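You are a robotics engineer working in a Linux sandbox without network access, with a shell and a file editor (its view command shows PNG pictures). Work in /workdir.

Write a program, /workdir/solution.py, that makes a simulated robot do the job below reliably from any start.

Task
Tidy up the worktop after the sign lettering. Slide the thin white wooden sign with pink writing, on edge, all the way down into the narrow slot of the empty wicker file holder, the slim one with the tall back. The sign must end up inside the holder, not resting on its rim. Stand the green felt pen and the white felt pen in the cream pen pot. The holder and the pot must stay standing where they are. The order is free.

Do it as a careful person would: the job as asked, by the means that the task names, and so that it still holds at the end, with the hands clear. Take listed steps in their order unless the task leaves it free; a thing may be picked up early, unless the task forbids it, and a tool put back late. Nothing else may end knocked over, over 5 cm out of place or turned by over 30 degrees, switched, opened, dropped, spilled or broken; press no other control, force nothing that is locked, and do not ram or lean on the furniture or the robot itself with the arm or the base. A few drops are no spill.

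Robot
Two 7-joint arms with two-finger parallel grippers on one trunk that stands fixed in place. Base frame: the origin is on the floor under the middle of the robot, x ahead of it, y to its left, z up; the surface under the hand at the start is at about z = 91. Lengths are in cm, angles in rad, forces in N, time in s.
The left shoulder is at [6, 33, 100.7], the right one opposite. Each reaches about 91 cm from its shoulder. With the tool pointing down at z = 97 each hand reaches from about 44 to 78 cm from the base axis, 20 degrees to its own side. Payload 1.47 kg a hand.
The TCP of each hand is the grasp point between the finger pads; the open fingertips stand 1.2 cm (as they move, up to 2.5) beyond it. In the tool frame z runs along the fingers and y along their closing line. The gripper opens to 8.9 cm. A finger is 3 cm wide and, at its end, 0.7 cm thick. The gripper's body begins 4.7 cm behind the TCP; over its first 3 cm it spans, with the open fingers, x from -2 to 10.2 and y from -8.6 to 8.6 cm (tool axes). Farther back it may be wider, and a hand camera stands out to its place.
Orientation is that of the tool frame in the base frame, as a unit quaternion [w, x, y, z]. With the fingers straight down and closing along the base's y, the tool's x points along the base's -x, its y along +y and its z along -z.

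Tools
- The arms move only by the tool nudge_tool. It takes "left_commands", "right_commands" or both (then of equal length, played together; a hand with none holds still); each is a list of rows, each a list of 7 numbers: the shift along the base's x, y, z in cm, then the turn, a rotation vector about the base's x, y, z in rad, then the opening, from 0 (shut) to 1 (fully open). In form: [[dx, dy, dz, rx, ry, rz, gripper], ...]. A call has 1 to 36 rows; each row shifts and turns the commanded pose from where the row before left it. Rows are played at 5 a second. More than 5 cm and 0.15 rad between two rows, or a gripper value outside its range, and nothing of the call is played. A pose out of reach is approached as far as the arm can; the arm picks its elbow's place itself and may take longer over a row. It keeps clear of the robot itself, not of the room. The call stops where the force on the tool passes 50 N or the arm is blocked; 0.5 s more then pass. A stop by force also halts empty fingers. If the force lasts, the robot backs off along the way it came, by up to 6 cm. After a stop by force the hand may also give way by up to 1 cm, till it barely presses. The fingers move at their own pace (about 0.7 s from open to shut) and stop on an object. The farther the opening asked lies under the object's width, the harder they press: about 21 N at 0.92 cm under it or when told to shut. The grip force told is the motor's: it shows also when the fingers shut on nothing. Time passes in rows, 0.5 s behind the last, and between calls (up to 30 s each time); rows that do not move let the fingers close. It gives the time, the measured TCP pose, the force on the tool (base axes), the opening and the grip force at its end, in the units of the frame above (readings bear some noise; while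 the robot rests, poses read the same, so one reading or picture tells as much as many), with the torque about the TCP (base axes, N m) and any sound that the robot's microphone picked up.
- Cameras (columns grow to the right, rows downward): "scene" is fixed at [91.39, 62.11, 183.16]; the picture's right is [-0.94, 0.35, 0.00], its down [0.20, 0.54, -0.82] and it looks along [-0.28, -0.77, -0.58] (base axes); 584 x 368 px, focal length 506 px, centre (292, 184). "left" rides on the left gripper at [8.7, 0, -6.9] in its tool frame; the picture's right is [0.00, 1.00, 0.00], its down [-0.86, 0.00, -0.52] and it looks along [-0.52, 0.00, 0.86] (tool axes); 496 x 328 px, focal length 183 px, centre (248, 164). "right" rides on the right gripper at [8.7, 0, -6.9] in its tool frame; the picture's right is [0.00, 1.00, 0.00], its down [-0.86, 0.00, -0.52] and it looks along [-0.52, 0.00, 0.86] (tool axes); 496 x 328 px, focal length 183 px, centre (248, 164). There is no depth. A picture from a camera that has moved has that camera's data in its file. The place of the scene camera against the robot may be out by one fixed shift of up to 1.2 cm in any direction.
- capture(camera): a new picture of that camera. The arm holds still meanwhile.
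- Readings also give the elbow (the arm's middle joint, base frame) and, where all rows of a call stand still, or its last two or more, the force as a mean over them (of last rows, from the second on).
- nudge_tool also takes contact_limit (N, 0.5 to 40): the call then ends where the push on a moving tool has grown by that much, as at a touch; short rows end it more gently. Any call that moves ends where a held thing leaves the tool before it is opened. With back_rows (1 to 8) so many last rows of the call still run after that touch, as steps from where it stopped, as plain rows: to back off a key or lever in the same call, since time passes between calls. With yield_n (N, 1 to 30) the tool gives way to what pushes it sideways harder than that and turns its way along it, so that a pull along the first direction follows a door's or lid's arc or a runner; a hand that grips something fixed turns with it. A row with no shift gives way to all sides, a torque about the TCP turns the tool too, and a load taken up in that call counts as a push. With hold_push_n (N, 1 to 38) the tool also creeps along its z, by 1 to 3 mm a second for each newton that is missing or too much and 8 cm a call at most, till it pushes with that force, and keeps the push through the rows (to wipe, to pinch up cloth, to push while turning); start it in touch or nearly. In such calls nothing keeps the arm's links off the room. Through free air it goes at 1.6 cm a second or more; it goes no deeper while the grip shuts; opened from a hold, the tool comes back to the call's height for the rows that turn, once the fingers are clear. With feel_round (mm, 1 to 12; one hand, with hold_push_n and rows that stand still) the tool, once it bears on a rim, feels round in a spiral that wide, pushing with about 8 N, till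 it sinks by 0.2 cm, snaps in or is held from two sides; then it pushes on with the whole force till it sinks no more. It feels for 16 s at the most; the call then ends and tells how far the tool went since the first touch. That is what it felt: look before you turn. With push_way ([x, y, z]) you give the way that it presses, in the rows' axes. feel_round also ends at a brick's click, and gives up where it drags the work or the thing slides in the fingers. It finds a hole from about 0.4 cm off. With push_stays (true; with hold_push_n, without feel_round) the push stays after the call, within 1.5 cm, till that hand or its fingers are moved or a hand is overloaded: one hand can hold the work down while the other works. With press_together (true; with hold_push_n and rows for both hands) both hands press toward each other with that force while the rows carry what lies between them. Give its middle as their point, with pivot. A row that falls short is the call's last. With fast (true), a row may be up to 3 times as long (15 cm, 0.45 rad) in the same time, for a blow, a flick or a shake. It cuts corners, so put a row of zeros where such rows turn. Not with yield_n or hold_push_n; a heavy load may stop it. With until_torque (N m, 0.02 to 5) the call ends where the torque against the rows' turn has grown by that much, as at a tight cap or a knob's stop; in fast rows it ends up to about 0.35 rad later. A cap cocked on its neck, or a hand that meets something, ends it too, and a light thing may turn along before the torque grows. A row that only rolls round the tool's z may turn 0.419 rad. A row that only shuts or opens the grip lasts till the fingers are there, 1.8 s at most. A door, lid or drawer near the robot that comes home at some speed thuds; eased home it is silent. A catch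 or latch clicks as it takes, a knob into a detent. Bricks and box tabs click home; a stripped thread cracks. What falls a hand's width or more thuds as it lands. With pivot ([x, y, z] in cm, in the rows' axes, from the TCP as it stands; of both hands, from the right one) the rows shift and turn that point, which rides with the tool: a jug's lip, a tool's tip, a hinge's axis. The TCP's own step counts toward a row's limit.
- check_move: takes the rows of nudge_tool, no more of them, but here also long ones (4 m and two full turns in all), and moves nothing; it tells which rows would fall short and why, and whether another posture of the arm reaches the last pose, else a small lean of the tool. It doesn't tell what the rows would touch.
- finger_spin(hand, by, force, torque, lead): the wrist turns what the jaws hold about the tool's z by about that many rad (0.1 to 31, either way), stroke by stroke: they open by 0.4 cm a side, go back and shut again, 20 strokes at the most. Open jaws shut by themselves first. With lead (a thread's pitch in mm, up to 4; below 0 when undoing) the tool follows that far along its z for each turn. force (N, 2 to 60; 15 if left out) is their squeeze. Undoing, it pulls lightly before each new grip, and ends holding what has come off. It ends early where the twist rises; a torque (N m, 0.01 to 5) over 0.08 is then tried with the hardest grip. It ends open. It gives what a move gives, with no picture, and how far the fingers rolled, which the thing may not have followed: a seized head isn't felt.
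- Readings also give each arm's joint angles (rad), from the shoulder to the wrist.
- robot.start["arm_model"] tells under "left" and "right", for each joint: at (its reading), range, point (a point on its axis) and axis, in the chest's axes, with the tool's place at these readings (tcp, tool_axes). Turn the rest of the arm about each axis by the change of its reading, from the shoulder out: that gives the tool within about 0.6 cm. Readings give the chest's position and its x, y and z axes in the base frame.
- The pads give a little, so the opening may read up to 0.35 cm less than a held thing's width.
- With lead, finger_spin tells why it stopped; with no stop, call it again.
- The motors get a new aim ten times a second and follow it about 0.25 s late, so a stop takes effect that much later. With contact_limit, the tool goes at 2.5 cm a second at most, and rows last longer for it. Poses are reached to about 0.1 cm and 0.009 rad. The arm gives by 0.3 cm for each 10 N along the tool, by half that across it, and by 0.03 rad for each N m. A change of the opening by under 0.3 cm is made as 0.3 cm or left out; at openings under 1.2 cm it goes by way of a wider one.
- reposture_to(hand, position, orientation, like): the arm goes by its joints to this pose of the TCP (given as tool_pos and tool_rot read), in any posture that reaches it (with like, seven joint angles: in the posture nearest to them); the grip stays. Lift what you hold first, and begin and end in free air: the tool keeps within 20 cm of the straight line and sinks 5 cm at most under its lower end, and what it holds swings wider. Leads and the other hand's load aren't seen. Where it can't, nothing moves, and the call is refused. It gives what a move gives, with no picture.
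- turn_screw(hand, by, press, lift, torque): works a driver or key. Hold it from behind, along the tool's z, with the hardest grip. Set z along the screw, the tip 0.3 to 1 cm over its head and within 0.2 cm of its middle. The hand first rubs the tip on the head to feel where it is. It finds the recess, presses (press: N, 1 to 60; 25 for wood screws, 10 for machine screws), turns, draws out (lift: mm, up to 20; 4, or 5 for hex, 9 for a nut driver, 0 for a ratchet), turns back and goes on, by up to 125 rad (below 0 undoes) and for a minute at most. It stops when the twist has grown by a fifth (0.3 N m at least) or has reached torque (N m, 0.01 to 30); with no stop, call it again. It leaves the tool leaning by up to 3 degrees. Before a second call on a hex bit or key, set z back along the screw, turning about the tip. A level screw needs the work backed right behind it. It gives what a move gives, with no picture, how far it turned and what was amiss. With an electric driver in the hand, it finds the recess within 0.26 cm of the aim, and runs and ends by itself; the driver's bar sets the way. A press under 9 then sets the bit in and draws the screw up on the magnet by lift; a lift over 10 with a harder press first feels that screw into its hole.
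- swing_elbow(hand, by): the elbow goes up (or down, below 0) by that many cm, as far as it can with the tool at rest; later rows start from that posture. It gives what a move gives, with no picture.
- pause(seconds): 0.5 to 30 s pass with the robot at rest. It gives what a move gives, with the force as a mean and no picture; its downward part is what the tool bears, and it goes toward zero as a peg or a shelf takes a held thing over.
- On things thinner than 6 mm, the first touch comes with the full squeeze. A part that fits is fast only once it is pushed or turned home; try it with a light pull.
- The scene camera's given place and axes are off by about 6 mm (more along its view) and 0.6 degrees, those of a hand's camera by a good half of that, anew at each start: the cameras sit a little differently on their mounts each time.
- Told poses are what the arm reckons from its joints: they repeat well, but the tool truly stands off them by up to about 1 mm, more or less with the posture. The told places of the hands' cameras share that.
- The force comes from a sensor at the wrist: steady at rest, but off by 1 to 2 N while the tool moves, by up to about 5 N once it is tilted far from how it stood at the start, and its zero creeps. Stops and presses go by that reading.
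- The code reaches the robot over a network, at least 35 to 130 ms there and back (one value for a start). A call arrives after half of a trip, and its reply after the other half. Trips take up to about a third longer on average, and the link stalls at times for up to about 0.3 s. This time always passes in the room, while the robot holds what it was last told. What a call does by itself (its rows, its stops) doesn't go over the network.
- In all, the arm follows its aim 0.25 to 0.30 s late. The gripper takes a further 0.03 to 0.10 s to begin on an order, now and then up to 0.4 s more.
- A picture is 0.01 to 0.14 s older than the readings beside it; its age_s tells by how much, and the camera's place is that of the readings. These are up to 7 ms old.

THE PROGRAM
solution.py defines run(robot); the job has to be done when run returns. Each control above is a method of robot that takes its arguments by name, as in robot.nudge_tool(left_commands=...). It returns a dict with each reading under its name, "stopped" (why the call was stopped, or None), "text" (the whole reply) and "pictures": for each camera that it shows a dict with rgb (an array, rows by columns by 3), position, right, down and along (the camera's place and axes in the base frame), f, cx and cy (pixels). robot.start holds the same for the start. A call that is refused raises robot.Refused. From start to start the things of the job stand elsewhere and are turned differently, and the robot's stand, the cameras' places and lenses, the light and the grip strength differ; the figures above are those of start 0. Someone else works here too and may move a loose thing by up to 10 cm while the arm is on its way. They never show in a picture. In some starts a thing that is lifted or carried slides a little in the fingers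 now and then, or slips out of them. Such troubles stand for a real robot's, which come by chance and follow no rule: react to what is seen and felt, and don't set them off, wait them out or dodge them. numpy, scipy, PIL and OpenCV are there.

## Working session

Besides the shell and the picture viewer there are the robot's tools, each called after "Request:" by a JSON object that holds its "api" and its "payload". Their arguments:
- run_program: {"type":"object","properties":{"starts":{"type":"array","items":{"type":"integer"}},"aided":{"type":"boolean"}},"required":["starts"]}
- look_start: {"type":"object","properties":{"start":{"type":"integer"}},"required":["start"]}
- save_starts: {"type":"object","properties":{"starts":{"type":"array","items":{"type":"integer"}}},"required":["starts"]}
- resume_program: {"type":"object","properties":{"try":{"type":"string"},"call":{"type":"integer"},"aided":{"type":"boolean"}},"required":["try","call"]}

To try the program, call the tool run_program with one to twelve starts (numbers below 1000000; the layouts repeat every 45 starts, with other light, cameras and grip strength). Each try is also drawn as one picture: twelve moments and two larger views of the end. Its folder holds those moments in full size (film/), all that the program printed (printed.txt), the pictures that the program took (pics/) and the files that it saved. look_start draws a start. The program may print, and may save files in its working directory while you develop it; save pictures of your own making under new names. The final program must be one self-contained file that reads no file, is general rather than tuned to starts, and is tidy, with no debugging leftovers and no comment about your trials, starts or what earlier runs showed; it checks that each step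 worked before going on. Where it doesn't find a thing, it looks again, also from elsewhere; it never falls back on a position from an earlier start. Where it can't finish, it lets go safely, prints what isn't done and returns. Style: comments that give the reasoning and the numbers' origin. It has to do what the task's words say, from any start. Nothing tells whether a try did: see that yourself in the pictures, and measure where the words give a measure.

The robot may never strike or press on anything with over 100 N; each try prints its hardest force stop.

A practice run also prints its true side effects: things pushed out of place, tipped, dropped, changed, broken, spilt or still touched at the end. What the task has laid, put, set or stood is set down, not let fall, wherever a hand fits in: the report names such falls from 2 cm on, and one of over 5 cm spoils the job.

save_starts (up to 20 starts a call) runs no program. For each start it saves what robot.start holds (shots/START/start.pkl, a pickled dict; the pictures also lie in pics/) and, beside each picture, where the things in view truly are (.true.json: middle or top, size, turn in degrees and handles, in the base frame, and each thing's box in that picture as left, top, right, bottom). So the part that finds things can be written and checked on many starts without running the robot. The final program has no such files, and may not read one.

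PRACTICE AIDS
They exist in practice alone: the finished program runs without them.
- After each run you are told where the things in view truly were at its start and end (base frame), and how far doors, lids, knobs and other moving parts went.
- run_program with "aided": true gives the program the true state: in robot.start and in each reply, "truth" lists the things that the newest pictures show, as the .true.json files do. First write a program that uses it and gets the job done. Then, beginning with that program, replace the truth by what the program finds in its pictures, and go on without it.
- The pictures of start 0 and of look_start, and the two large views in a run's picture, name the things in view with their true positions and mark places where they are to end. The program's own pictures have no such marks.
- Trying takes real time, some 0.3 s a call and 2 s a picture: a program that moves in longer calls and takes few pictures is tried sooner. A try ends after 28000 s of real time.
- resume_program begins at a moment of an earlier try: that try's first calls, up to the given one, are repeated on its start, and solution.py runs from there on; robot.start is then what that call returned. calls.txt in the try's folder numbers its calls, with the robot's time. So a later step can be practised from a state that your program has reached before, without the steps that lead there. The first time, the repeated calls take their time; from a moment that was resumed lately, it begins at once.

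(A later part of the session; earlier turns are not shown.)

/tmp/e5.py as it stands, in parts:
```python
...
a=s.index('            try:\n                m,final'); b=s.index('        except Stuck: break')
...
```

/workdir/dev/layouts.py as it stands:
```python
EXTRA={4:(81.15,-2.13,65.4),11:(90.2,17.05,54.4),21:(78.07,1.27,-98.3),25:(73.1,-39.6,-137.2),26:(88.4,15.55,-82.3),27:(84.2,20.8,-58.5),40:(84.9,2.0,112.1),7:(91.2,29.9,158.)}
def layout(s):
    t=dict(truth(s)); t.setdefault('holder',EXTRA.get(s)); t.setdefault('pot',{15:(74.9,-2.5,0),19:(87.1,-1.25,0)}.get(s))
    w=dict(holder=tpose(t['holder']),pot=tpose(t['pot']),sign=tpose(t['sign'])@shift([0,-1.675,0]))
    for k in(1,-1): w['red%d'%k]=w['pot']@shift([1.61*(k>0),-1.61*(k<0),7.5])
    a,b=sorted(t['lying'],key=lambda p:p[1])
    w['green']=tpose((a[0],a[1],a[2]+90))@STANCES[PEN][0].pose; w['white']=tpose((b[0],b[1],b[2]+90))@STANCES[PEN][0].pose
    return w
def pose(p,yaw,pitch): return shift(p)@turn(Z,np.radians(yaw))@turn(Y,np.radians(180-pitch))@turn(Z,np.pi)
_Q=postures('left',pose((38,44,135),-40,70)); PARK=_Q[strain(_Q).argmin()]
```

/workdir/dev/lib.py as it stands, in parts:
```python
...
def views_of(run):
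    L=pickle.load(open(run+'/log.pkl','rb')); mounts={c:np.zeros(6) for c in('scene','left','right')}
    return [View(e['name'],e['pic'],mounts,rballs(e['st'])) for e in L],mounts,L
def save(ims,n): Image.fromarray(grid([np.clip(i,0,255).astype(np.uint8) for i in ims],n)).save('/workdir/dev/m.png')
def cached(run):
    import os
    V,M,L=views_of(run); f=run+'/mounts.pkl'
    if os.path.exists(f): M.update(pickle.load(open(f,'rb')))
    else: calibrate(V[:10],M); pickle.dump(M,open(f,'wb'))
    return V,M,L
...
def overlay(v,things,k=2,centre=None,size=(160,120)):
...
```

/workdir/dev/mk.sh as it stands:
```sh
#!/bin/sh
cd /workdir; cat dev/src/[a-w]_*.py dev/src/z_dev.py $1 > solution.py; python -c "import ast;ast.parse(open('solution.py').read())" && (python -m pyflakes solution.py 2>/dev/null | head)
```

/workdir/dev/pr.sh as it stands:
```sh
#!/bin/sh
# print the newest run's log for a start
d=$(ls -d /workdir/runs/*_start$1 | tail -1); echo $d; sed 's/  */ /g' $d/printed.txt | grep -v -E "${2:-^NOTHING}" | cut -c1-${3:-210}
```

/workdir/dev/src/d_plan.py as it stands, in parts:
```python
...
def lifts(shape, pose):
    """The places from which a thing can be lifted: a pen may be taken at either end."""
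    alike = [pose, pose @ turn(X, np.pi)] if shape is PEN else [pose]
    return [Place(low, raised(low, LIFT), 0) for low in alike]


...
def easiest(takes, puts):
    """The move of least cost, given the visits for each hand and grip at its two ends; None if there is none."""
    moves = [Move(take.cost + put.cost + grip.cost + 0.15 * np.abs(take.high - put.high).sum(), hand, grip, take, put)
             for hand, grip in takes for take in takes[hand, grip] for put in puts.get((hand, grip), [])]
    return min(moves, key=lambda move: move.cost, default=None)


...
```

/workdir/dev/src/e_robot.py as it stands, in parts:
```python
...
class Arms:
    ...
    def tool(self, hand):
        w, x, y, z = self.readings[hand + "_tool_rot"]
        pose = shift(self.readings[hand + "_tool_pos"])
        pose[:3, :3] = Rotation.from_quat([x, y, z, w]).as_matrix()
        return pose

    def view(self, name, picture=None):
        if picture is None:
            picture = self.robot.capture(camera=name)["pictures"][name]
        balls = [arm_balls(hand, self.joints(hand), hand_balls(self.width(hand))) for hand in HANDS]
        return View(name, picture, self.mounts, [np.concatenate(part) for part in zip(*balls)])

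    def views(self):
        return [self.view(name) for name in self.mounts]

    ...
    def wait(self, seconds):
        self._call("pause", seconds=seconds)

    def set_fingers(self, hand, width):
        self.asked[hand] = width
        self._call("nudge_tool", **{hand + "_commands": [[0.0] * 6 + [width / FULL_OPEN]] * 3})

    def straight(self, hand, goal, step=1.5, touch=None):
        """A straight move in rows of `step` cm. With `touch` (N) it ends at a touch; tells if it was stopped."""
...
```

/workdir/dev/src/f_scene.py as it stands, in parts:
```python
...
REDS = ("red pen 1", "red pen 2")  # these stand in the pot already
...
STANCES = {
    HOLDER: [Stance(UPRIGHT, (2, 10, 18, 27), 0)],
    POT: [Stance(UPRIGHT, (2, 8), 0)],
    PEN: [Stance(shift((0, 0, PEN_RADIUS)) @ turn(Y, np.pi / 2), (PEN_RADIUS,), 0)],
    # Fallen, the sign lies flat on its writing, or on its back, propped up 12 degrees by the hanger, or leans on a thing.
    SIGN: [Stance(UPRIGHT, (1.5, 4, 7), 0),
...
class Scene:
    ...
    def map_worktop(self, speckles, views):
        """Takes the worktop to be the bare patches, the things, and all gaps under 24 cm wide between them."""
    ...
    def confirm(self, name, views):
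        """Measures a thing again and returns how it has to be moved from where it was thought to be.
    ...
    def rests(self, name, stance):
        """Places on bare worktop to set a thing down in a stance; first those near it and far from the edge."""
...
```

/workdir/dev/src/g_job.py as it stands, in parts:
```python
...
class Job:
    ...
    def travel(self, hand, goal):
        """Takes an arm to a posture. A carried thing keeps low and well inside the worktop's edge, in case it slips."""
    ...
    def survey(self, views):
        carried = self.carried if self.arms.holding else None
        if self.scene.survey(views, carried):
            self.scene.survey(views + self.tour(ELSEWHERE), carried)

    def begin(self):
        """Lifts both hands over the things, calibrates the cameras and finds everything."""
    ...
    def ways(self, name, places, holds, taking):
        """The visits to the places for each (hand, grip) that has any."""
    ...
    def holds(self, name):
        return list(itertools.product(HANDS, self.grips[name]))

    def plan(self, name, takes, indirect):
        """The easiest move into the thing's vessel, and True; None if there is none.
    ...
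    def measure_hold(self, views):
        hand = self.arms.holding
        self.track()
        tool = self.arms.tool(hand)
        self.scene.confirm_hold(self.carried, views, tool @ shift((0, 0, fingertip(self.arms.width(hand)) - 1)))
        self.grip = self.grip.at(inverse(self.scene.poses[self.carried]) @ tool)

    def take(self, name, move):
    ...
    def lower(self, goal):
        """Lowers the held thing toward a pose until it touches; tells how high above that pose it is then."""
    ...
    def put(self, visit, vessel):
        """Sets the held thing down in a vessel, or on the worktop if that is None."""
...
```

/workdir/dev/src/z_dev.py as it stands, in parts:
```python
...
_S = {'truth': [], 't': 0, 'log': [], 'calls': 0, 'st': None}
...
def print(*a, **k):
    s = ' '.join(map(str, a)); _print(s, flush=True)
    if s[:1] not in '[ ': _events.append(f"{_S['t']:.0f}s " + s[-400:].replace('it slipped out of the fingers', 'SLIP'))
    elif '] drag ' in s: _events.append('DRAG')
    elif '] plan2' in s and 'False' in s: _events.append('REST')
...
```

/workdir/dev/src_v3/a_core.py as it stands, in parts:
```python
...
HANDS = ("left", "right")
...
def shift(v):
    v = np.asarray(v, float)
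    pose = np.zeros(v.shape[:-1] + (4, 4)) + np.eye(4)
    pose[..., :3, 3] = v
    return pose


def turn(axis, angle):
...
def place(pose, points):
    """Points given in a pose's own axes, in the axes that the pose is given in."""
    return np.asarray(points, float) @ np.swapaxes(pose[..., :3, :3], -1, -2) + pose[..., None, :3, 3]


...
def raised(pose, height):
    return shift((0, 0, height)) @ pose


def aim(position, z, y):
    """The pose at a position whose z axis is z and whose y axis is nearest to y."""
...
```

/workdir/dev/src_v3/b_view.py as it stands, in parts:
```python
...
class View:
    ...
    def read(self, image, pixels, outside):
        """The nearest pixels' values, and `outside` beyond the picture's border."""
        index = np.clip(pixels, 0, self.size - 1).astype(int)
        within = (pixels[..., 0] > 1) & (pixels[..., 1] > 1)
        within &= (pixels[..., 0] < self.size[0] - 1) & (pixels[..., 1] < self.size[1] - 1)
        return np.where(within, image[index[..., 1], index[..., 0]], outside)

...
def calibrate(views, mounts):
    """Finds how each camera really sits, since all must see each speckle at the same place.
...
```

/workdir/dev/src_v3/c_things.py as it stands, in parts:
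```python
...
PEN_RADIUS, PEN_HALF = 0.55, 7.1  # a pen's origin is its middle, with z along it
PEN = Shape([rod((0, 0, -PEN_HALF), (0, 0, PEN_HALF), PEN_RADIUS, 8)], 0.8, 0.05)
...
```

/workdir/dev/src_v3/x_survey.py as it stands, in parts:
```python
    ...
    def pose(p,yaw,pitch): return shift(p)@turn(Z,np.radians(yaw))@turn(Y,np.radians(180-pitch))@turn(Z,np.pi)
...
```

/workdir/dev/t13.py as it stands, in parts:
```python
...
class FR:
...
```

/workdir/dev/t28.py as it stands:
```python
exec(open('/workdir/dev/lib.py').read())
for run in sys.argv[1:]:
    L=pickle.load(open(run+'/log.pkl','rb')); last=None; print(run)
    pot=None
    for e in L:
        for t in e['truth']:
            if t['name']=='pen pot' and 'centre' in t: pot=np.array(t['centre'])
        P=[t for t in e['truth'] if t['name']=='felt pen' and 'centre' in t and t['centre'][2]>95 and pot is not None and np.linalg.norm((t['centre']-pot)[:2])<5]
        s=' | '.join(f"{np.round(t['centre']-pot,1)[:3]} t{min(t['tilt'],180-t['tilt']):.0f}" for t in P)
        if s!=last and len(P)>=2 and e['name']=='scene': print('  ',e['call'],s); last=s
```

Request:
{"api": "run_program", "payload": {"starts": [2,3,6,11,15,17,18,19], "aided": true}}

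```text
start 2: the program ran to its end; ended at 246 s after 207 calls; force stops 0; side effects: none; picture: runs/025_start2/film.png
truly, at the start (base frame, cm): felt pen middle [55.5, -16.0, 91.5], turned 0.0 degrees; band pot top [69.8, -0.3, 91.4], turned 153.0 degrees; felt pen middle [52.0, -12.1, 91.5], turned 0.0 degrees; wooden plaque middle [79.1, 29.5, 98.7], turned 123.0 degrees; leaflet basket top [53.9, 27.4, 91.6], turned -77.0 degrees; leaflet basket middle [53.9, 27.4, 105.8], turned -77.0 degrees; felt pen middle [68.4, 0.4, 98.5], turned -117.0 degrees; felt pen middle [70.5, 1.1, 98.5], turned -117.0 degrees; pen pot middle [69.8, -0.3, 96.0], turned 153.0 degrees
truly, at the end (base frame, cm): felt pen middle [72.4, -1.7, 98.5], turned 156.0 degrees; band pot top [69.9, -0.4, 91.4], turned 152.0 degrees; felt pen middle [69.3, -3.3, 98.5], turned -75.0 degrees; wooden plaque middle [53.1, 28.6, 99.3], turned 27.0 degrees; leaflet basket top [53.9, 27.4, 91.6], turned -77.0 degrees; leaflet basket middle [53.9, 27.4, 105.8], turned -77.0 degrees
                                                                                                                                                                                                                                                                                                                                                                                                                                                                                                                                                                                                                                                                                                                                                                                                                                                                                                                                                                                                                                                                                                                                                                                                                                                                                                                                            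                                                                                                                                                                                                                                                                                                                                                                                                                                                                                                                                                                                                                                                                                                                                                                                                                                                                                                                                                                                                                                                                                                                                                                                                            
END sign[-1.3 -0.5  8.3] t0 cpu 31 pics 62

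start 3: the program ran to its end; ended at 464 s after 385 calls; force stops 0; side effects: none; picture: runs/025_start3/film.png
truly, at the start (base frame, cm): felt pen middle [60.5, -16.0, 91.5], turned 0.0 degrees; band pot top [78.8, -14.0, 91.4], turned -38.0 degrees; felt pen middle [57.0, -12.1, 91.5], turned 0.0 degrees; wooden plaque middle [66.3, 11.8, 98.7], turned 166.0 degrees; leaflet basket middle [48.5, 13.6, 105.8], turned -2.0 degrees
truly, at the end (base frame, cm): felt pen middle [76.3, -12.7, 98.5], turned 80.0 degrees; band pot top [78.8, -14.0, 91.4], turned -38.0 degrees; felt pen middle [78.7, -11.3, 98.5], turned 75.0 degrees; wooden plaque middle [46.8, 12.7, 99.3], turned 102.0 degrees
truly, parts that move: peninsula cupboard door turns from 0 (shut) to 88 (open) degrees: 0 at the start, 0 to 0 on the way, 0 at the end
                                                                                                                                                                                                                                                                                                                                                                                                                                                                                                                                                                                                                                                                                                                                                                                                                                                                                                                                                                                                                                                                                                                                                                                                                                                                                                                                                                                                                                                                                                                                                                                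                                                                                                                                                                                                                                                                                                                                                                                                                                                                                                                                                                                                                                                                                                                                                                                                                                70s The green pen: the green pen has been moved by 7 cm.|134s The white pen: SLIP.|285s The green pen: SLIP.|339s The green pen: SLIP. 
END sign[-1.7 -1.   8.3] t0 cpu 56 pics 123

start 6: the program ran to its end; ended at 238 s after 205 calls; force stops 0; side effects: none; picture: runs/025_start6/film.png
truly, at the start (base frame, cm): felt pen middle [55.5, -16.0, 91.5], turned 0.0 degrees; band pot top [82.0, -3.0, 91.4], turned 77.0 degrees; felt pen middle [52.0, -12.1, 91.5], turned 0.0 degrees; wooden plaque middle [77.6, 24.0, 98.7], turned 125.0 degrees; leaflet basket middle [53.0, 13.2, 105.8], turned -42.0 degrees
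truly, at the end (base frame, cm): felt pen middle [80.6, -5.3, 98.5], turned 114.0 degrees; band pot top [82.0, -3.0, 91.4], turned 77.0 degrees; felt pen middle [79.4, -2.1, 98.5], turned 123.0 degrees; wooden plaque middle [53.7, 11.6, 99.3], turned -139.0 degrees
truly, parts that move: peninsula cupboard door turns from 0 (shut) to 88 (open) degrees: 0 at the start, 0 to 0 on the way, 0 at the end
                                                                                                                                                                                                                                                                                                                                                                                                                                                                                                                                                                                                                                                                                                                                                                                                                                                                                                                                                                                                                                                                                                                                                                                                                                                                                                                                                                                                                                                                                                                                                                                                                                                                                                                                                                                                                                                                                                                                                                                                                                                                         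                                                                                                                                                                                                                                                                                                                                                                                                                                                                               
END sign[ 1.6 -0.7  8.3] t0 cpu 29 pics 62

start 11: the program ran to its end; ended at 277 s after 226 calls; force stops 0; side effects: none; picture: runs/025_start11/film.png
truly, at the start (base frame, cm): felt pen middle [60.5, -16.0, 91.5], turned 0.0 degrees; felt pen middle [57.0, -12.1, 91.5], turned 0.0 degrees; wooden plaque middle [66.1, 24.0, 98.7], turned -147.0 degrees; felt pen middle [66.6, -6.8, 98.5], turned -110.0 degrees; felt pen middle [68.6, -5.8, 98.5], turned -110.0 degrees; pen pot middle [68.1, -7.3, 96.0], turned 160.0 degrees
truly, at the end (base frame, cm): felt pen middle [68.6, -6.2, 97.7], turned 117.0 degrees; band pot top [68.1, -7.3, 91.4], turned 160.0 degrees; felt pen middle [67.5, -9.9, 98.5], turned -167.0 degrees; wooden plaque middle [66.1, 24.0, 98.7], turned -147.0 degrees; leaflet basket top [90.2, 17.3, 91.6], turned 54.0 degrees; felt pen middle [68.8, -8.3, 97.8], turned -121.0 degrees; felt pen middle [67.0, -7.5, 97.7], turned -121.0 degrees; pen pot middle [68.1, -7.3, 96.0], turned 160.0 degrees; leaflet basket middle [90.2, 17.3, 105.8], turned 54.0 degrees
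truly, parts that move: peninsula cupboard door turns from 0 (shut) to 88 (open) degrees: 0 at the start, 0 to 0 on the way, 0 at the end
                                                                                                                                                                                                                                                                                                                                                                                                                                                                                                                                                                                                                                                                                                                                                                                                                                                                                                                                                                                                                                                                                                                                                                                                                                                                                                                                                                                                                                                                                                                                                                                                                                                                                                                                                                                                                                                                                                                      141s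 The white pen: it has slid in the fingers.|173s The white pen: it has slid in the fingers.|205s The white pen: it has slid in the fingers.|208s The white pen: there is no place to set it down.|228s The white pen: this grip does not serve to bring it there.|254s The white pen: this grip does not serve to bring it there.|254s In finishing: there is no place to set it down.|254s In finishing: there is no place to set it down.|254s In finishing: there is no place to set it down.|276s Not done: the white pen is not in the pot.|276s Not done: the sign is not in the holder. 
END r1.2t31 r2.7t1 r1.2t29 r1.1t31 sign[-8.7 23.4  7.7] t0 cpu 49 pics 75

start 15: the program ran to its end; ended at 226 s after 196 calls; force stops 0; side effects: none; picture: runs/025_start15/film.png
truly, at the start (base frame, cm): felt pen middle [50.5, -26.0, 91.5], turned 0.0 degrees; felt pen middle [47.0, -22.1, 91.5], turned 0.0 degrees; wooden plaque middle [64.2, 24.4, 98.7], turned -176.0 degrees; leaflet basket middle [54.0, 1.0, 105.8], turned 167.0 degrees
truly, at the end (base frame, cm): felt pen middle [76.8, -4.4, 98.5], turned 153.0 degrees; band pot top [74.9, -2.4, 91.4], turned -169.0 degrees; felt pen middle [74.4, -5.4, 98.5], turned 159.0 degrees; wooden plaque middle [55.7, 0.7, 99.3], turned -117.0 degrees
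truly, parts that move: peninsula cupboard door turns from 0 (shut) to 88 (open) degrees: 0 at the start, 0 to 0 on the way, 0 at the end
                                                                                                                                                                                                                                                                                                                                                                                                                                                                                                                                                                                                                                                                                                                                                                                                                                                                                                                                                                                                                                                                                                                                                                                                                                                                                                                                                                                                                                                                                                                                                                                                                                                                                                                                                                                                                                                                                                                                                                                                                                                                                                                                                                                                                                                                                                                                                      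                                                                                                                                                                                                  
END sign[-1.7 -0.1  8.3] t0 cpu 26 pics 62

start 17: the program ran to its end; ended at 231 s after 194 calls; force stops 0; side effects: none; picture: runs/025_start17/film.png
truly, at the start (base frame, cm): felt pen middle [55.5, -11.0, 91.5], turned 0.0 degrees; felt pen middle [52.0, -7.1, 91.5], turned 0.0 degrees; wooden plaque middle [48.3, 39.9, 98.7], turned 10.0 degrees; leaflet basket middle [54.0, 18.1, 105.8], turned -12.0 degrees
truly, at the end (base frame, cm): felt pen middle [73.4, 13.7, 98.5], turned 162.0 degrees; band pot top [76.2, 13.8, 91.4], turned 68.0 degrees; felt pen middle [75.5, 11.6, 98.5], turned 166.0 degrees; wooden plaque middle [52.1, 17.6, 99.3], turned 92.0 degrees; leaflet basket middle [54.0, 18.1, 105.8], turned -12.0 degrees
                                                                                                                                                                                                                                                                                                                                                                                                                                                                                                                                                                                                                                                                                                                                                                                                                                                                                                                                                                                                                                                                                                                                                                                                                                                                                                                                                                                                                                                                    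                                                                                                                                                                                                                                                                                                                                                                                                                                                                                                                                                                                                                                                                                                                                                                                                                                                                                                                                                                                                                                                                                    
END sign[-1.8 -0.9  8.3] t0 cpu 26 pics 62

start 18: the program ran to its end; ended at 553 s after 394 calls; force stops 0; side effects: none; picture: runs/025_start18/film.png
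truly, at the start (base frame, cm): felt pen middle [55.5, -16.0, 91.5], turned 0.0 degrees; band pot top [61.8, -1.9, 91.4], turned -113.0 degrees; felt pen middle [52.0, -12.1, 91.5], turned 0.0 degrees; wooden plaque middle [47.3, 34.4, 98.7], turned 105.0 degrees; felt pen middle [60.3, -1.3, 98.5], turned -23.0 degrees; felt pen middle [61.2, -3.4, 98.5], turned -23.0 degrees; pen pot middle [61.8, -1.9, 96.0], turned -113.0 degrees; leaflet basket middle [59.2, 15.9, 105.8], turned -75.0 degrees
truly, at the end (base frame, cm): felt pen middle [61.9, -3.6, 97.9], turned -166.0 degrees; band pot top [61.8, -1.8, 91.4], turned -113.0 degrees; felt pen middle [62.6, -0.6, 101.5], turned -2.0 degrees; wooden plaque middle [47.3, 34.4, 98.7], turned 105.0 degrees; felt pen middle [63.2, -0.8, 98.1], turned -17.0 degrees; felt pen middle [61.1, -0.5, 97.9], turned 38.0 degrees; pen pot middle [61.8, -1.8, 96.0], turned -113.0 degrees; leaflet basket middle [59.2, 15.9, 105.8], turned -75.0 degrees
                                                                                                                                                                                                                                                                                                                                                                                                                                                                                                                                                                                                                                                                                                                                                                                                                                                                                                                                                                                                                                                                                                                                                                                                                                                                                                                                                                                                                                      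                                                                                                                                                                                                                         165s The white pen: it did not come to rest at the right depth.|224s The white pen: it did not come to rest at the right depth.|266s The white pen: it did not come to rest at the right depth.|315s The white pen: it did not come to rest at the right depth.|366s The white pen: it did not come to rest at the right depth.|409s The white pen: it did not come to rest at the right depth.|443s The white pen: it did not come to rest at the right depth.|488s The white pen: it did not come to rest at the right depth.|538s The white pen: it has slid in the fingers.|538s In finishing: there is no place to set it down.|538s In finishing: there is no place to set it down.|538s In finishing: there is no place to set it down.|552s Not done: the white pen is not in the pot.|552s Not done: the sign is not in the holder. 
END r1.8t28 r1.5t14 r1.5t27 r1.7t24 r2.8t17 sign[-20.9  -6.7   7.7] t0 cpu 69 pics 109

start 19: the program ran to its end; ended at 541 s after 381 calls; force stops 0; side effects: none; picture: runs/025_start19/film.png
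truly, at the start (base frame, cm): felt pen middle [55.5, -11.0, 91.5], turned 0.0 degrees; felt pen middle [52.0, -7.1, 91.5], turned 0.0 degrees; wooden plaque middle [49.9, 39.3, 98.7], turned -127.0 degrees; leaflet basket top [42.9, 15.8, 91.6], turned -101.0 degrees; leaflet basket middle [42.9, 15.8, 105.8], turned -101.0 degrees
truly, at the end (base frame, cm): felt pen middle [85.0, -3.7, 98.5], turned 92.0 degrees; band pot top [87.5, -2.5, 91.4], turned 63.0 degrees; felt pen middle [85.4, -0.4, 98.5], turned 98.0 degrees; wooden plaque middle [41.7, 14.5, 99.3], turned 155.0 degrees
truly, parts that move: peninsula cupboard door turns from 0 (shut) to 88 (open) degrees: 0 at the start, 0 to 0 on the way, 0 at the end
                                                                                                                                                                                                                                                                                                                                                                                                                                                                                                                                                                                                                                                                                                                                                                                                                                                                                                                                                                                                                                                                                                                                                                                                                                                                                                                                                                                                                                                                                                                                                                                                                                                                                                                      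                                                                                                                                                                                                                                                                                                                                                                                                                                                                                                                                                                                                                                                                              181s The sign: SLIP.|256s The sign: the sign does not show where it was.|332s The sign: SLIP.|393s The sign: the sign does not show where it was. 
END sign[ 1.5 -0.9  8.3] t0 cpu 124 pics 123
```

```bash
cd /workdir; sh dev/pr.sh 11 'find (holder|pot|sign)|inpot|inholder|stopped' 215 | sed 's/TRUE.*//' | sed -n '4,22p'; python dev/t28.py runs/025_start11 runs/025_start18 | head -24; sh dev/pr.sh 18 'find (holder|pot|sign|white|green)|inholder|stopped' 215 | sed 's/TRUE.*//' | sed -n '4,26p'
```

```text
[40|47] plan 1.71 right 1.00 [1. 0. 0.] [ 0.14 0.28 0.08 1.59 -0.02 1.27 -1.35] [ 0.09 0.28 -0.05 1.66 1.77 1.15 1.28]
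[46|62] find green pen 0.97 <[ 60.5 -15.71 91.55] x[ 0. -0. -1.] z[ 0. -1. 0.]> [0.97 0.9 0.9 ] ERR [-0. 0.29 0.05] true yaw 0.0 tilt 89
[51|67] find green pen 0.92 <[ 60.5 -15.64 91.55] x[-0. -0. -1.] z[-0.01 -1. 0. ]> [0.92 0.87 0.85] ERR [0. 0.36 0.05] true yaw 0.0 tilt 89
[52|69] shut green pen 1.08 [-0.1, -0.1, 0.0] 
[56|71] hold green pen 0.91 <[ 60.52 -15.96 96.32] x[-0.01 -0.02 -1. ] z[-0. -1. 0.02]> 1 0.41 ERR [ 0.02 0.04 -0.08] true yaw 0.0 tilt 89
[56|71] plan2 1.39 True [ 0.09 0.28 -0.05 1.66 1.77 1.15 1.28] [70.44 -8.66 98.5 ]
[73|88] hold green pen 0.63 <[ 70.53 -8.44 113.83] x[0.41 0.91 0.05] z[ 0.09 -0.1 0.99]> 1 0.53 ERR [ 0.03 0.16 -0.37] true yaw 149.0 tilt 7
[76|99] down green pen True <[70.33 -8.55 98.14] x[0.41 0.91 0.02] z[ 0.09 -0.06 0.99]> [-0. -0.01 -0.36] [-1.7, -0.6, 3.4] ERR [ 0.03 0.15 -0.36] true yaw 149.0 tilt 6
[81|103] plan 2.20 right 1.00 [1. 0. 0.] [ 0.11 0.2 0.2 1.71 -0.04 1.24 -1.26] [ 0.15 0.28 -0.21 1.69 1.76 1.42 1.16]
[90|114] find white pen 0.95 <[ 56.99 -11.94 91.55] x[ 0. -0. -1.] z[ 0. -1. 0.]> [0.95 0.89 0.88] ERR [-0.01 0.16 0.05] true yaw 0.0 tilt 89
[95|118] find white pen 0.91 <[ 57. -11.96 91.55] x[ 0. -0. -1.] z[ 0. -1. 0.]> [0.91 0.84 0.82] ERR [0. 0.14 0.05] true yaw 0.0 tilt 89
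[96|120] shut white pen 1.08 [0.0, -0.3, 0.0] 
[100|122] hold white pen 0.87 <[ 56.98 -12.07 96.63] x[ 0. -0.01 -1. ] z[ 0.01 -1. 0.01]> 1 0.17 ERR [-0.02 0.03 0.13] true yaw 0.0 tilt 89
[100|122] plan2 2.11 True [ 0.15 0.28 -0.21 1.69 1.76 1.42 1.16] [67.35 -9.89 98.54]
[119|141] hold white pen 0.46 <[ 68.71 -5.98 117.49] x[0.05 0.31 0.95] z[-0.3 -0.9 0.31]> 17 13.41 ERR [1.31 3.92 3.39] true yaw 168.0 tilt 4
The white pen: it has slid in the fingers.
[119|141] TROUBLE white pen 
[139|160] hold white pen 0.53 <[ 68.66 -6.29 117.34] x[0.04 0.28 0.96] z[-0.31 -0.91 0.28]> 17 0.55 ERR [1.26 3.61 3.24] true yaw 168.0 tilt 4
[139|160] plan2 9.92 True [ 0.87 0.66 -1.06 0.77 0.77 1.6 2.62] [65.83 -6.02 98.5 ]
runs/025_start11
   0 [-1.5  0.5  2.5] t0 | [0.5 1.5 2.5] t0
   71 [ 2.4 -1.3 18.2] t7 | [0.5 1.5 2.5] t0 | [-1.5  0.5  2.5] t0
   77 [ 2.2 -1.4  2.5] t6 | [0.5 1.5 2.5] t0 | [-1.5  0.5  2.5] t0
   88 [0.5 1.1 1.7] t31 | [-1.1 -0.2  1.7] t31 | [ 0.7 -1.   1.8] t29
   117 [-0.8 -2.6 18.1] t4 | [ 0.7 -1.   1.8] t29 | [-1.1 -0.2  1.7] t31
   136 [-0.7 -2.6 18.1] t4 | [ 0.7 -1.   1.8] t29 | [-1.1 -0.2  1.7] t31
   148 [0.5 1.1 1.7] t31 | [-1.1 -0.2  1.7] t31 | [ 0.7 -1.   1.8] t29
   180 [0.5 1.1 1.7] t31 | [-0.7 -2.7 17.8] t1 | [ 0.7 -1.   1.8] t29 | [-1.1 -0.2  1.7] t31
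   200 [0.5 1.1 1.7] t31 | [-0.8 -2.6 17.8] t1 | [ 0.7 -1.   1.8] t29 | [-1.1 -0.2  1.7] t31
runs/025_start18
   0 [-1.5  0.6  2.5] t0 | [-0.6 -1.5  2.5] t0
   45 [-0.6 -1.5  2.5] t0 | [-1.5  0.6  2.5] t0
   72 [ 2.6  0.1 17.9] t7 | [-0.6 -1.5  2.5] t0 | [-1.5  0.6  2.5] t0
   78 [2.6 0.  2.5] t7 | [-0.6 -1.5  2.5] t0 | [-1.5  0.6  2.5] t0
   89 [ 2.7 -0.5  2.5] t9 | [-0.6 -1.5  2.5] t0 | [-1.5  0.6  2.5] t0
   99 [ 2.1 -1.6  2.4] t13 | [-0.6 -1.5  2.5] t0 | [-1.5  0.6  2.5] t0
   120 [-0.1 -1.4  1.8] t29 | [ 1.4 -2.5 17.9] t4 | [1.5 1.  2.1] t24 | [-0.9  0.5  1.7] t31
   143 [-0.1 -1.4  1.8] t29 | [ 1.6 -2.5 19.7] t4 | [1.4 1.  2.1] t24 | [-0.9  0.5  1.7] t31
   162 [-0.1 -1.4  1.8] t29 | [-2.8 -1.  19.5] t3 | [-0.9  0.5  1.7] t31 | [1.4 1.  2.1] t24
   185 [-0.1 -1.4  1.8] t29 | [-2.7 -0.8 19.2] t6 | [-0.9  0.5  1.7] t31 | [1.4 1.  2.1] t24
   190 [-0.1 -1.4  1.8] t29 | [-2.6 -0.2 20. ] t8 | [-0.9  0.5  1.7] t31 | [1.4 1.  2.1] t24
   221 [ 0.  -1.5  1.8] t29 | [-0.5  0.7  1.7] t32 | [1.4 1.  2.1] t24
   255 [ 0.  -1.5  1.8] t29 | [-2.8 -0.7 20.3] t4 | [1.4 1.  2.1] t24 | [-0.5  0.7  1.7] t32
[40|50] plan 2.10 right 1.00 [1. 0. 0.] [-0.4 0.14 0.66 1.81 -0.09 1.22 -1.28] [-0.33 0.61 0.62 1.31 1.27 1.39 1.44]
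[53|69] shut green pen 1.08 [-0.1, 0.3, -0.2] 
[57|71] hold green pen 0.81 <[ 55.39 -15.9 96.59] x[-0. -0.01 -1. ] z[ 0.01 -1. 0.01]> 1 0.16 ERR [-0.01 0.1 0.09] true yaw 0.0 tilt 89
[57|71] plan2 1.70 True [-0.33 0.61 0.62 1.31 1.27 1.39 1.44] [64.4 -1.93 98.5 ]
[74|90] hold green pen 0.61 <[ 64.29 -1.76 113.73] x[-0.1 0.99 0.02] z[ 0.13 -0. 0.99]> 17 0.27 ERR [-0.11 0.04 -0.17] true yaw -174.0 tilt 7
[77|101] down green pen True <[64.42 -2. 98.48] x[-0.1 0.99 0.01] z[ 0.12 -0. 0.99]> [ 0.04 -0.02 -0.03] [-0.2, 0.5, 3.7] ERR [ 0.02 -0.1 -0.02] true yaw -174.0 tilt 7
[82|105] plan 6.51 right 1.00 [1. 0. 0.] [ 0.22 0.03 0.1 1.91 -0. 1.2 -1.25] [-0.35 0.82 0.71 1.07 1.12 1.63 1.43]
[97|121] shut white pen 1.08 [0.2, 0.1, -0.2] 
[101|123] hold white pen 0.89 <[ 51.95 -12.16 96.56] x[-0. 0. -1.] z[ 0.01 -1. -0. ]> 1 0.07 ERR [-0.05 -0.06 -0.04] true yaw 0.0 tilt 89
[101|123] plan2 6.37 True [-0.35 0.82 0.71 1.07 1.12 1.63 1.43] [63.15 -4.38 98.54]
[122|147] hold white pen 0.32 <[ 62.85 -4.37 112.26] x[-0.31 0.95 0.06] z[ 0.06 -0.04 1. ]> 17 1.74 ERR [-0.35 0.03 -1.64] true yaw -162.0 tilt 4
[125|160] down white pen False <[63.13 -4.38 97.2 ] x[-0.31 0.95 0.06] z[ 0.03 -0.05 1. ]> [-0.01 -0.02 -1.34] [0.0, 0.7, 3.0] ERR [-0.27 0.02 -1.6 ] true yaw -162.0 tilt 3
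The white pen: it did not come to rest at the right depth.
[126|165] TROUBLE white pen 
[143|184] inpot red pen 1 0.65 <[63.48 -1. 98.06] x[ 0.94 0. -0.33] z[0.33 0.1 0.94]> ERR [ 0.28 -0.1 -0.04] true yaw -19.0 tilt 24
[143|184] inpot red pen 2 0.63 <[60.56 -1.08 97.81] x[0.99 0. 0.17] z[-0.15 0.4 0.9 ]> ERR [-0.34 0.32 0.11] true yaw 28.0 tilt 31
[143|184] inpot green pen 0.35 <[61.57 -3.71 97.77] x[0.93 0. 0.36] z[-0.35 -0.27 0.9 ]> ERR [-0.13 -0.41 -0.03] true yaw -169.0 tilt 29
[146|184] hold white pen 0.47 <[ 63.06 -4.15 114.13] x[-0.3 0.95 0.06] z[ 0.03 -0.05 1. ]> 17 0.25 ERR [-0.34 0.25 -1.57] true yaw -162.0 tilt 4
[146|184] plan2 6.85 True [ 0.13 -0.1 0.67 2.05 -1.84 1.01 -1.06] [59.07 -2.68 98.54]
[164|207] hold white pen 0.61 <[ 58.85 -2.85 114.13] x[ 0.99 -0.15 0.01] z[-0.01 0. 1. ]> 17 0.73 ERR [-0.15 0.05 -1.47] true yaw 81.0 tilt 3
[167|219] down white pen False <[59.02 -2.64 97.47] x[ 0.99 -0.16 0.05] z[-0.06 -0.01 1. ]> [-0.02 -0.02 -1.07] [-1.5, 2.5, 0.1] ERR [-0.08 0.06 -1.33] true yaw 81.0 tilt 6
The white pen: it did not come to rest at the right depth.
[168|224] TROUBLE white pen 
```

```bash
cd /workdir; cat > dev/t39.py <<'E'
exec(open('/workdir/dev/lib.py').read())
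ims=[]
for run,calls,c in(('runs/025_start11',range(116,120),(67.4,-9.9,114)),('runs/025_start18',range(119,123),(63.2,-4.4,114))):
    V,M,L=cached(run)
    for v,e in zip(V,L):
        if e['call'] in calls: ims.append(overlay(v,[],2,c,(170,170)))
save(ims,3)
for run in('runs/025_start11','runs/025_start18'):
    V,M,L=views_of(run); sp=calibrate(V[:10],M); S=Scene(); S.survey(V[:10]); S.map_worktop(sp,V[:10])
    print(len(sp),len(S.bare),len(S.rests('white pen',STANCES[PEN][0].pose)),len(S.rests('sign',np.eye(4))))
E
python dev/t39.py; sh dev/pr.sh 18 'find (holder|pot|sign|white|green)|inholder|stopped|inpot' 215 | sed 's/TRUE.*//' | tail -13 | head -4
```

```text
1985 1849 317 237
1161 1118 332 238
[367|507] hold white pen 0.59 <[ 58.11 -0.55 114.55] x[ 1. -0.06 -0.02] z[ 0.02 -0.02 1. ]> 17 1.78 ERR [-2.29 0.85 -2.45] true yaw 87.0 tilt 14
[367|507] plan2 4.49 True [-0.53 0.94 1.11 1.24 1.08 1.35 1.29] [64.14 -3.21 98.54]
[391|538] hold white pen 0.43 <[ 64.05 -0.57 115.08] x[-0.21 0.93 0.29] z[ 0.04 -0.29 0.96]> 17 4.73 ERR [-0.45 0.33 -1.42] true yaw -168.0 tilt 17
The white pen: it has slid in the fingers.
```

View /workdir/dev/m.png

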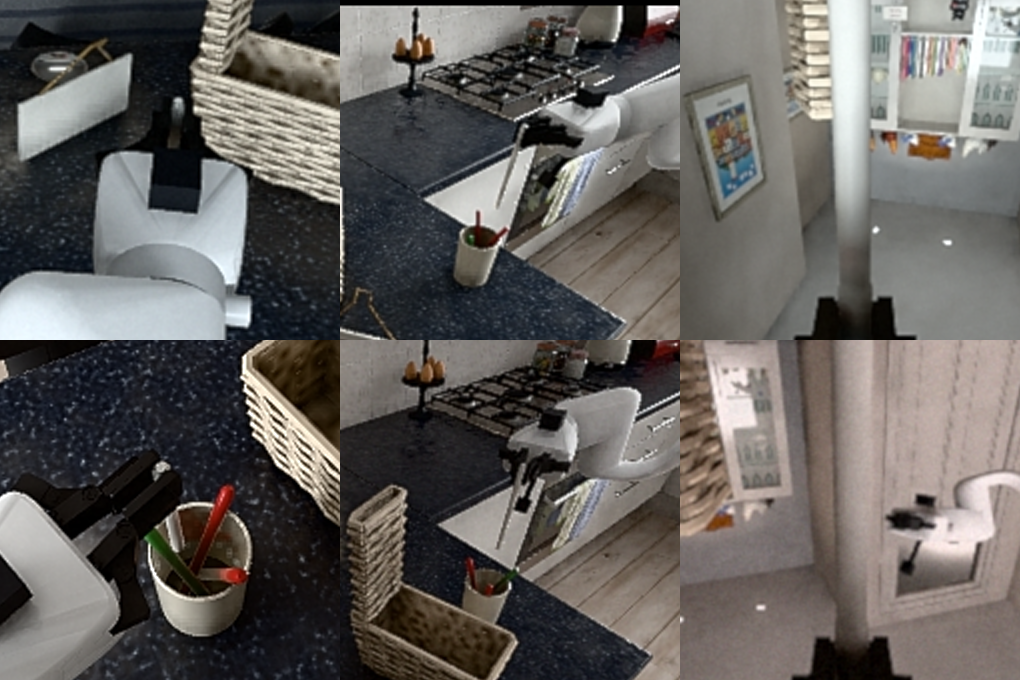

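```bash
cd /workdir; cat > dev/x9.py <<'E'

def _pens(pot):
    P=[t for t in _S['truth'] if t['name']=='felt pen' and 'centre' in t and t['centre'][2]>95]
    return ' '.join(f"{(np.array(t['centre'])-pot)[:2].round(1)}t{t['tilt']}" for t in P)
def _run(robot):
    """stands the green pen upright again and again on the open worktop"""
    j=Job(robot); j.begin(); a=j.arms; S=j.scene; n='green pen'
    grips=[g for g in j.grips[n] if g.pose[2,0]>0 and g.cost<.5]
    j.grips[n]=grips[:1] if END>0 else grips[:1]
    L=lifts(PEN,S.poses[n])[END]
    takes=j.ways(n,[L],j.holds(n),True)
    rests=S.rests(n,shift((0,0,PEN_HALF)))[:40]
    m=easiest(takes,j.ways(n,rests,takes,False)); j.take(n,m); h=a.holding; j.measure_hold(a.views())
    j.travel(h,m.put.high); j.measure_hold(a.views()); low=m.put.place.low; c=low[:3,3]
    def true():
        a.view('scene'); T=[t for t in _S['truth'] if t['name']=='felt pen' and 'centre' in t and np.linalg.norm(t['centre']-c)<12]
        if not T: a.view(h); T=[t for t in _S['truth'] if t['name']=='felt pen' and 'centre' in t and np.linalg.norm(t['centre']-c)<12]
        t=min(T,key=lambda t:np.linalg.norm(t['centre']-c)); return f"{(t['centre']-c).round(1)}t{t['tilt']}",t
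    for tilt,back in TRIALS:
        goal=low@shift((0,0,-PEN_HALF))@turn(X,np.radians(tilt[0]))@turn(Y,np.radians(tilt[1]))@shift((0,0,PEN_HALF))
        a.straight(h,raised(goal@j.grip.pose,1.5),.8); j.lower(goal); f=a.readings[h+'_contact_force']; s0=true()[0]
        if back: a.straight(h,raised(a.tool(h),back),.5)
        f2=a.readings[h+'_contact_force']
        a.holding=None; a.set_fingers(h,2.3); s1=true()[0]; a.wait(2); s2,t=true()
        print('trial',tilt,back,f,f2,s0,s1,s2)
        if t['tilt']>8: break
        a.set_fingers(h,0); a.holding=h; a.straight(h,raised(a.tool(h),1.5),.8); j.measure_hold(a.views())
END=0
TRIALS=[((0,0),0),((0,0),.1),((0,1.5),0),((0,1.5),.1),((0,-1.5),.1),((2,0),.1),((2,0),0),((0,3),.1),((0,-3),0)]
E
sh dev/mk.sh dev/x9.py
```

```text
(no output)
```

Request:
{"api": "run_program", "payload": {"starts": [18], "aided": true}}

```text
start 18: the program ran to its end; ended at 51 s after 41 calls; force stops 0; side effects: none; picture: runs/026_start18/film.png
truly, at the start (base frame, cm): felt pen middle [55.5, -16.0, 91.5], turned 0.0 degrees; band pot top [61.8, -1.9, 91.4], turned -113.0 degrees; felt pen middle [52.0, -12.1, 91.5], turned 0.0 degrees; wooden plaque middle [47.3, 34.4, 98.7], turned 105.0 degrees; felt pen middle [60.3, -1.3, 98.5], turned -23.0 degrees; felt pen middle [61.2, -3.4, 98.5], turned -23.0 degrees; pen pot middle [61.8, -1.9, 96.0], turned -113.0 degrees; leaflet basket middle [59.2, 15.9, 105.8], turned -75.0 degrees
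truly, at the end (base frame, cm): felt pen middle [55.5, -16.0, 91.5], turned 0.0 degrees; band pot top [61.8, -1.9, 91.4], turned -113.0 degrees; felt pen middle [52.0, -12.1, 91.5], turned 0.0 degrees; wooden plaque middle [47.3, 34.4, 98.7], turned 105.0 degrees
                                                                                                                                                                                                                                                                                                                                                                                                                                                                                                                                                                                                                                                                                                                                                                                                                                                                                                                                                                                                                                                                                                                                                                                                                                                                                                                                                                                                                                                                                                                                                                                                                                                                                                                                                                                                                                                                                                                                                                                                                                                                                                 51s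     m=easiest(takes,j.ways(n,rests,takes,False)); j.take(n,m); h=a.holding; j.measure_hold(a.views())
                                                  ~~~~~~^^^^^
  File "solution.py", line 1400, in take
    arms, scene, hand, grip = self.arms, self.scene, move.hand, move.grip
                                                     ^^^^^^^^^
AttributeError: 'NoneType' object has no attribute 'hand'
 
END r15.4t89 r14.1t89 r1.6t0 r1.6t0 sign[-20.9  -6.7   7.7] t0 cpu 6 pics 10
```

```bash
cd /workdir; cat > dev/t40.py <<'E'
exec(open('/workdir/dev/t13.py').read().split("\nif __name__")[0])
V,M,L=views_of('runs/026_start18'); sp=calibrate(V[:10],M); j=Job(FR()); S=j.scene; S.survey(V[:10]); S.map_worktop(sp,V[:10]); n='green pen'
for g in j.grips[n][:4]:
    print(g.pose[:3,0],[len(j.ways(n,[l],[(h,g) for h in HANDS],True)) for l in lifts(PEN,S.poses[n])],[sum(bool(j.ways(n,[r],[(h,g)],False)) for r in S.rests(n,st)[:60]) for h in HANDS for st in(STANCES[PEN][0].pose,shift((0,0,PEN_HALF)))])
print([(r.low[:2,3].round(),round(r.cost,1)) for r in S.rests(n,shift((0,0,PEN_HALF)))[:60:10]])
E
python dev/t40.py
```

```text
[ 0.  0. -1.] [2, 1] [6, 7, 7, 15]
[0. 0. 1.] [0, 1] [4, 7, 5, 16]
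[-0.25  0.   -0.97] [0, 1] [6, 10, 12, 19]
[0.25 0.   0.97] [0, 1] [4, 10, 11, 19]
[(array([68.,  4.]), np.float64(0.8)), (array([72., -4.]), np.float64(1.1)), (array([76., -5.]), np.float64(1.2)), (array([48.,  0.]), np.float64(1.3)), (array([79., -5.]), np.float64(1.4)), (array([75., -8.]), np.float64(1.5))]
```

```bash
cd /workdir; sed -i 's/^END=0/END=1/' dev/x9.py; sh dev/mk.sh dev/x9.py
```

```text
(no output)
```

Request:
{"api": "run_program", "payload": {"starts": [18], "aided": true}}

```text
start 18: the program ran to its end; ended at 147 s after 135 calls; force stops 0; side effects: pen is still touched; picture: runs/027_start18/film.png
truly, at the start (base frame, cm): felt pen middle [55.5, -16.0, 91.5], turned 0.0 degrees; band pot top [61.8, -1.9, 91.4], turned -113.0 degrees; felt pen middle [52.0, -12.1, 91.5], turned 0.0 degrees; wooden plaque middle [47.3, 34.4, 98.7], turned 105.0 degrees; felt pen middle [60.3, -1.3, 98.5], turned -23.0 degrees; felt pen middle [61.2, -3.4, 98.5], turned -23.0 degrees; pen pot middle [61.8, -1.9, 96.0], turned -113.0 degrees; leaflet basket middle [59.2, 15.9, 105.8], turned -75.0 degrees
truly, at the end (base frame, cm): felt pen middle [45.2, 0.8, 97.4], turned 63.0 degrees; band pot top [61.8, -1.9, 91.4], turned -113.0 degrees; felt pen middle [52.0, -12.1, 91.5], turned 0.0 degrees; wooden plaque middle [47.3, 34.4, 98.7], turned 105.0 degrees; felt pen middle [60.3, -1.3, 98.5], turned -23.0 degrees; felt pen middle [61.2, -3.4, 98.5], turned -23.0 degrees; pen pot middle [61.8, -1.9, 96.0], turned -113.0 degrees; leaflet basket middle [59.2, 15.9, 105.8], turned -75.0 degrees
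truly, parts that move: peninsula cupboard door turns from 0 (shut) to 88 (open) degrees: 0 at the start, 0 to 0 on the way, 0 at the end
                                                                                                                                                                                                                                                                                                                                                                                                                                                                                                                                                                                                                                                                                                                                                                                                                                                                                                                                                                                                                                                                                                                                                                                                                                                                                                                                                                                                                                                                                                                                                                                                                                                                                                                                                                                                                                                                                                                                           97s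 trial (0, 0) 0 [-1.3, 1.9, 0.2] [-1.3, 1.9, 0.2] [-0.1  0.   0. ]t0 [0. 0. 0.]t0 [-0.1  0.   0. ]t0|110s trial (0, 0) 0.1 [-1.3, 1.8, 0.2] [-1.1, 1.8, -0.6] [0. 0. 0.]t0 [0. 0. 0.]t0 [0.1 0.  0. ]t1|122s trial (0, 1.5) 0 [-1.1, 1.7, 0.3] [-1.1, 1.7, 0.3] [ 0.2 -0.1  0. ]t2 [0.  0.1 0. ]t1 [0.  0.1 0. ]t0|134s trial (0, 1.5) 0.1 [-1.1, 1.7, 0.1] [-1.3, 2.0, -0.5] [0.1 0.  0. ]t1 [0.1 0.  0. ]t1 [-0.1  0.1  0. ]t1|147s trial (0, -1.5) 0.1 [-1.1, 2.0, 0.2] [-1.3, 1.9, -0.7] [-0.4  0.1  0. ]t4 [-2.8  1.8 -0.7]t30 [-2.8  1.8 -0.7]t30 
END r14.2t4 r14.1t89 r1.6t0 r1.6t0 r13.9t1 r16.8t30 sign[-20.9  -6.7   7.7] t0 cpu 9 pics 49
```

```bash
cd /workdir; cat > dev/x9.py <<'E'

def _run(robot):
    j=Job(robot); j.begin(); a=j.arms; S=j.scene; n='green pen'
    j.grips[n]=j.grips[n][1:2]; pot=S.poses['pot'][:3,3]
    reds=np.mean([S.poses[r][:2,3]-pot[:2] for r in REDS],0); free=np.arctan2(-reds[1],-reds[0])
    takes=j.takes(n,S.poses[n]); m=j.plan(n,takes,False)[0]; j.take(n,m); h=a.holding; j.measure_hold(a.views())
    j.travel(h,m.put.high); j.measure_hold(a.views()); S.confirm('pot',a.views()); pot=S.poses['pot'][:3,3]
    roll=m.put.place.low[:3,1]; out=[]
    def true():
        a.view('scene'); a.view(h) if len([t for t in _S['truth'] if t['name']=='felt pen' and t.get('centre',[0,0,0])[2]>95])<3 else 0
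        T=[t for t in _S['truth'] if t['name']=='felt pen' and 'centre' in t and t['centre'][2]>95]
        t=max(T,key=lambda t:t['tilt']); return np.array(t['centre'])-pot,t['tilt']
    for k,(b,r,side) in enumerate(TRIALS):
        B=shift(pot)@turn(Z,free+np.radians(b)); foot=place(B,[(r,side,.45)])[0]; rim=place(B,[(2.95,0,10.2)])[0]
        low=aim(foot,rim-foot,roll)@shift((0,0,PEN_HALF))
        a.straight(h,raised(low@j.grip.pose,1.5 if k else 15.4),.8); j.lower(low); c0,t0=true(); T=a.tool(h)
        a.holding=None; a.set_fingers(h,1.7); a.straight(h,T@shift((0,0,-3)),.8); c1,t1=true(); a.wait(30); c2,t2=true()
        out.append(f"{b} {r} {side}: t{t0} {(c1-c0)[:2].round(1)}t{t1} {(c2-c1)[:2].round(1)}t{t2}")
        if t2>22: break
        # takes it again where it now is
        c=pot+c2; P=aim(foot,c-foot,roll)@shift((0,0,PEN_HALF)); a.set_fingers(h,2.6); a.straight(h,P@j.grip.pose@shift((0,0,-2)),.8); a.straight(h,P@j.grip.pose,.5)
        a.set_fingers(h,0); a.holding=h; a.straight(h,raised(a.tool(h),1.5),.8)
    print('R '+'\\n'.join(out[:6])); print('R '+'\\n'.join(out[6:]))
TRIALS=[(0,.9,0),(-20,.9,.3),(-13,.9,-.3),(7,.9,.3),(15,.9,-.3),(25,.9,.3),(0,.9,.5),(-8,.9,-.5),(10,1.3,.3),(-5,1.3,-.3),(3,1.8,.3),(18,1.8,-.3)]
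E
sh dev/mk.sh dev/x9.py
```

```text
(no output)
```

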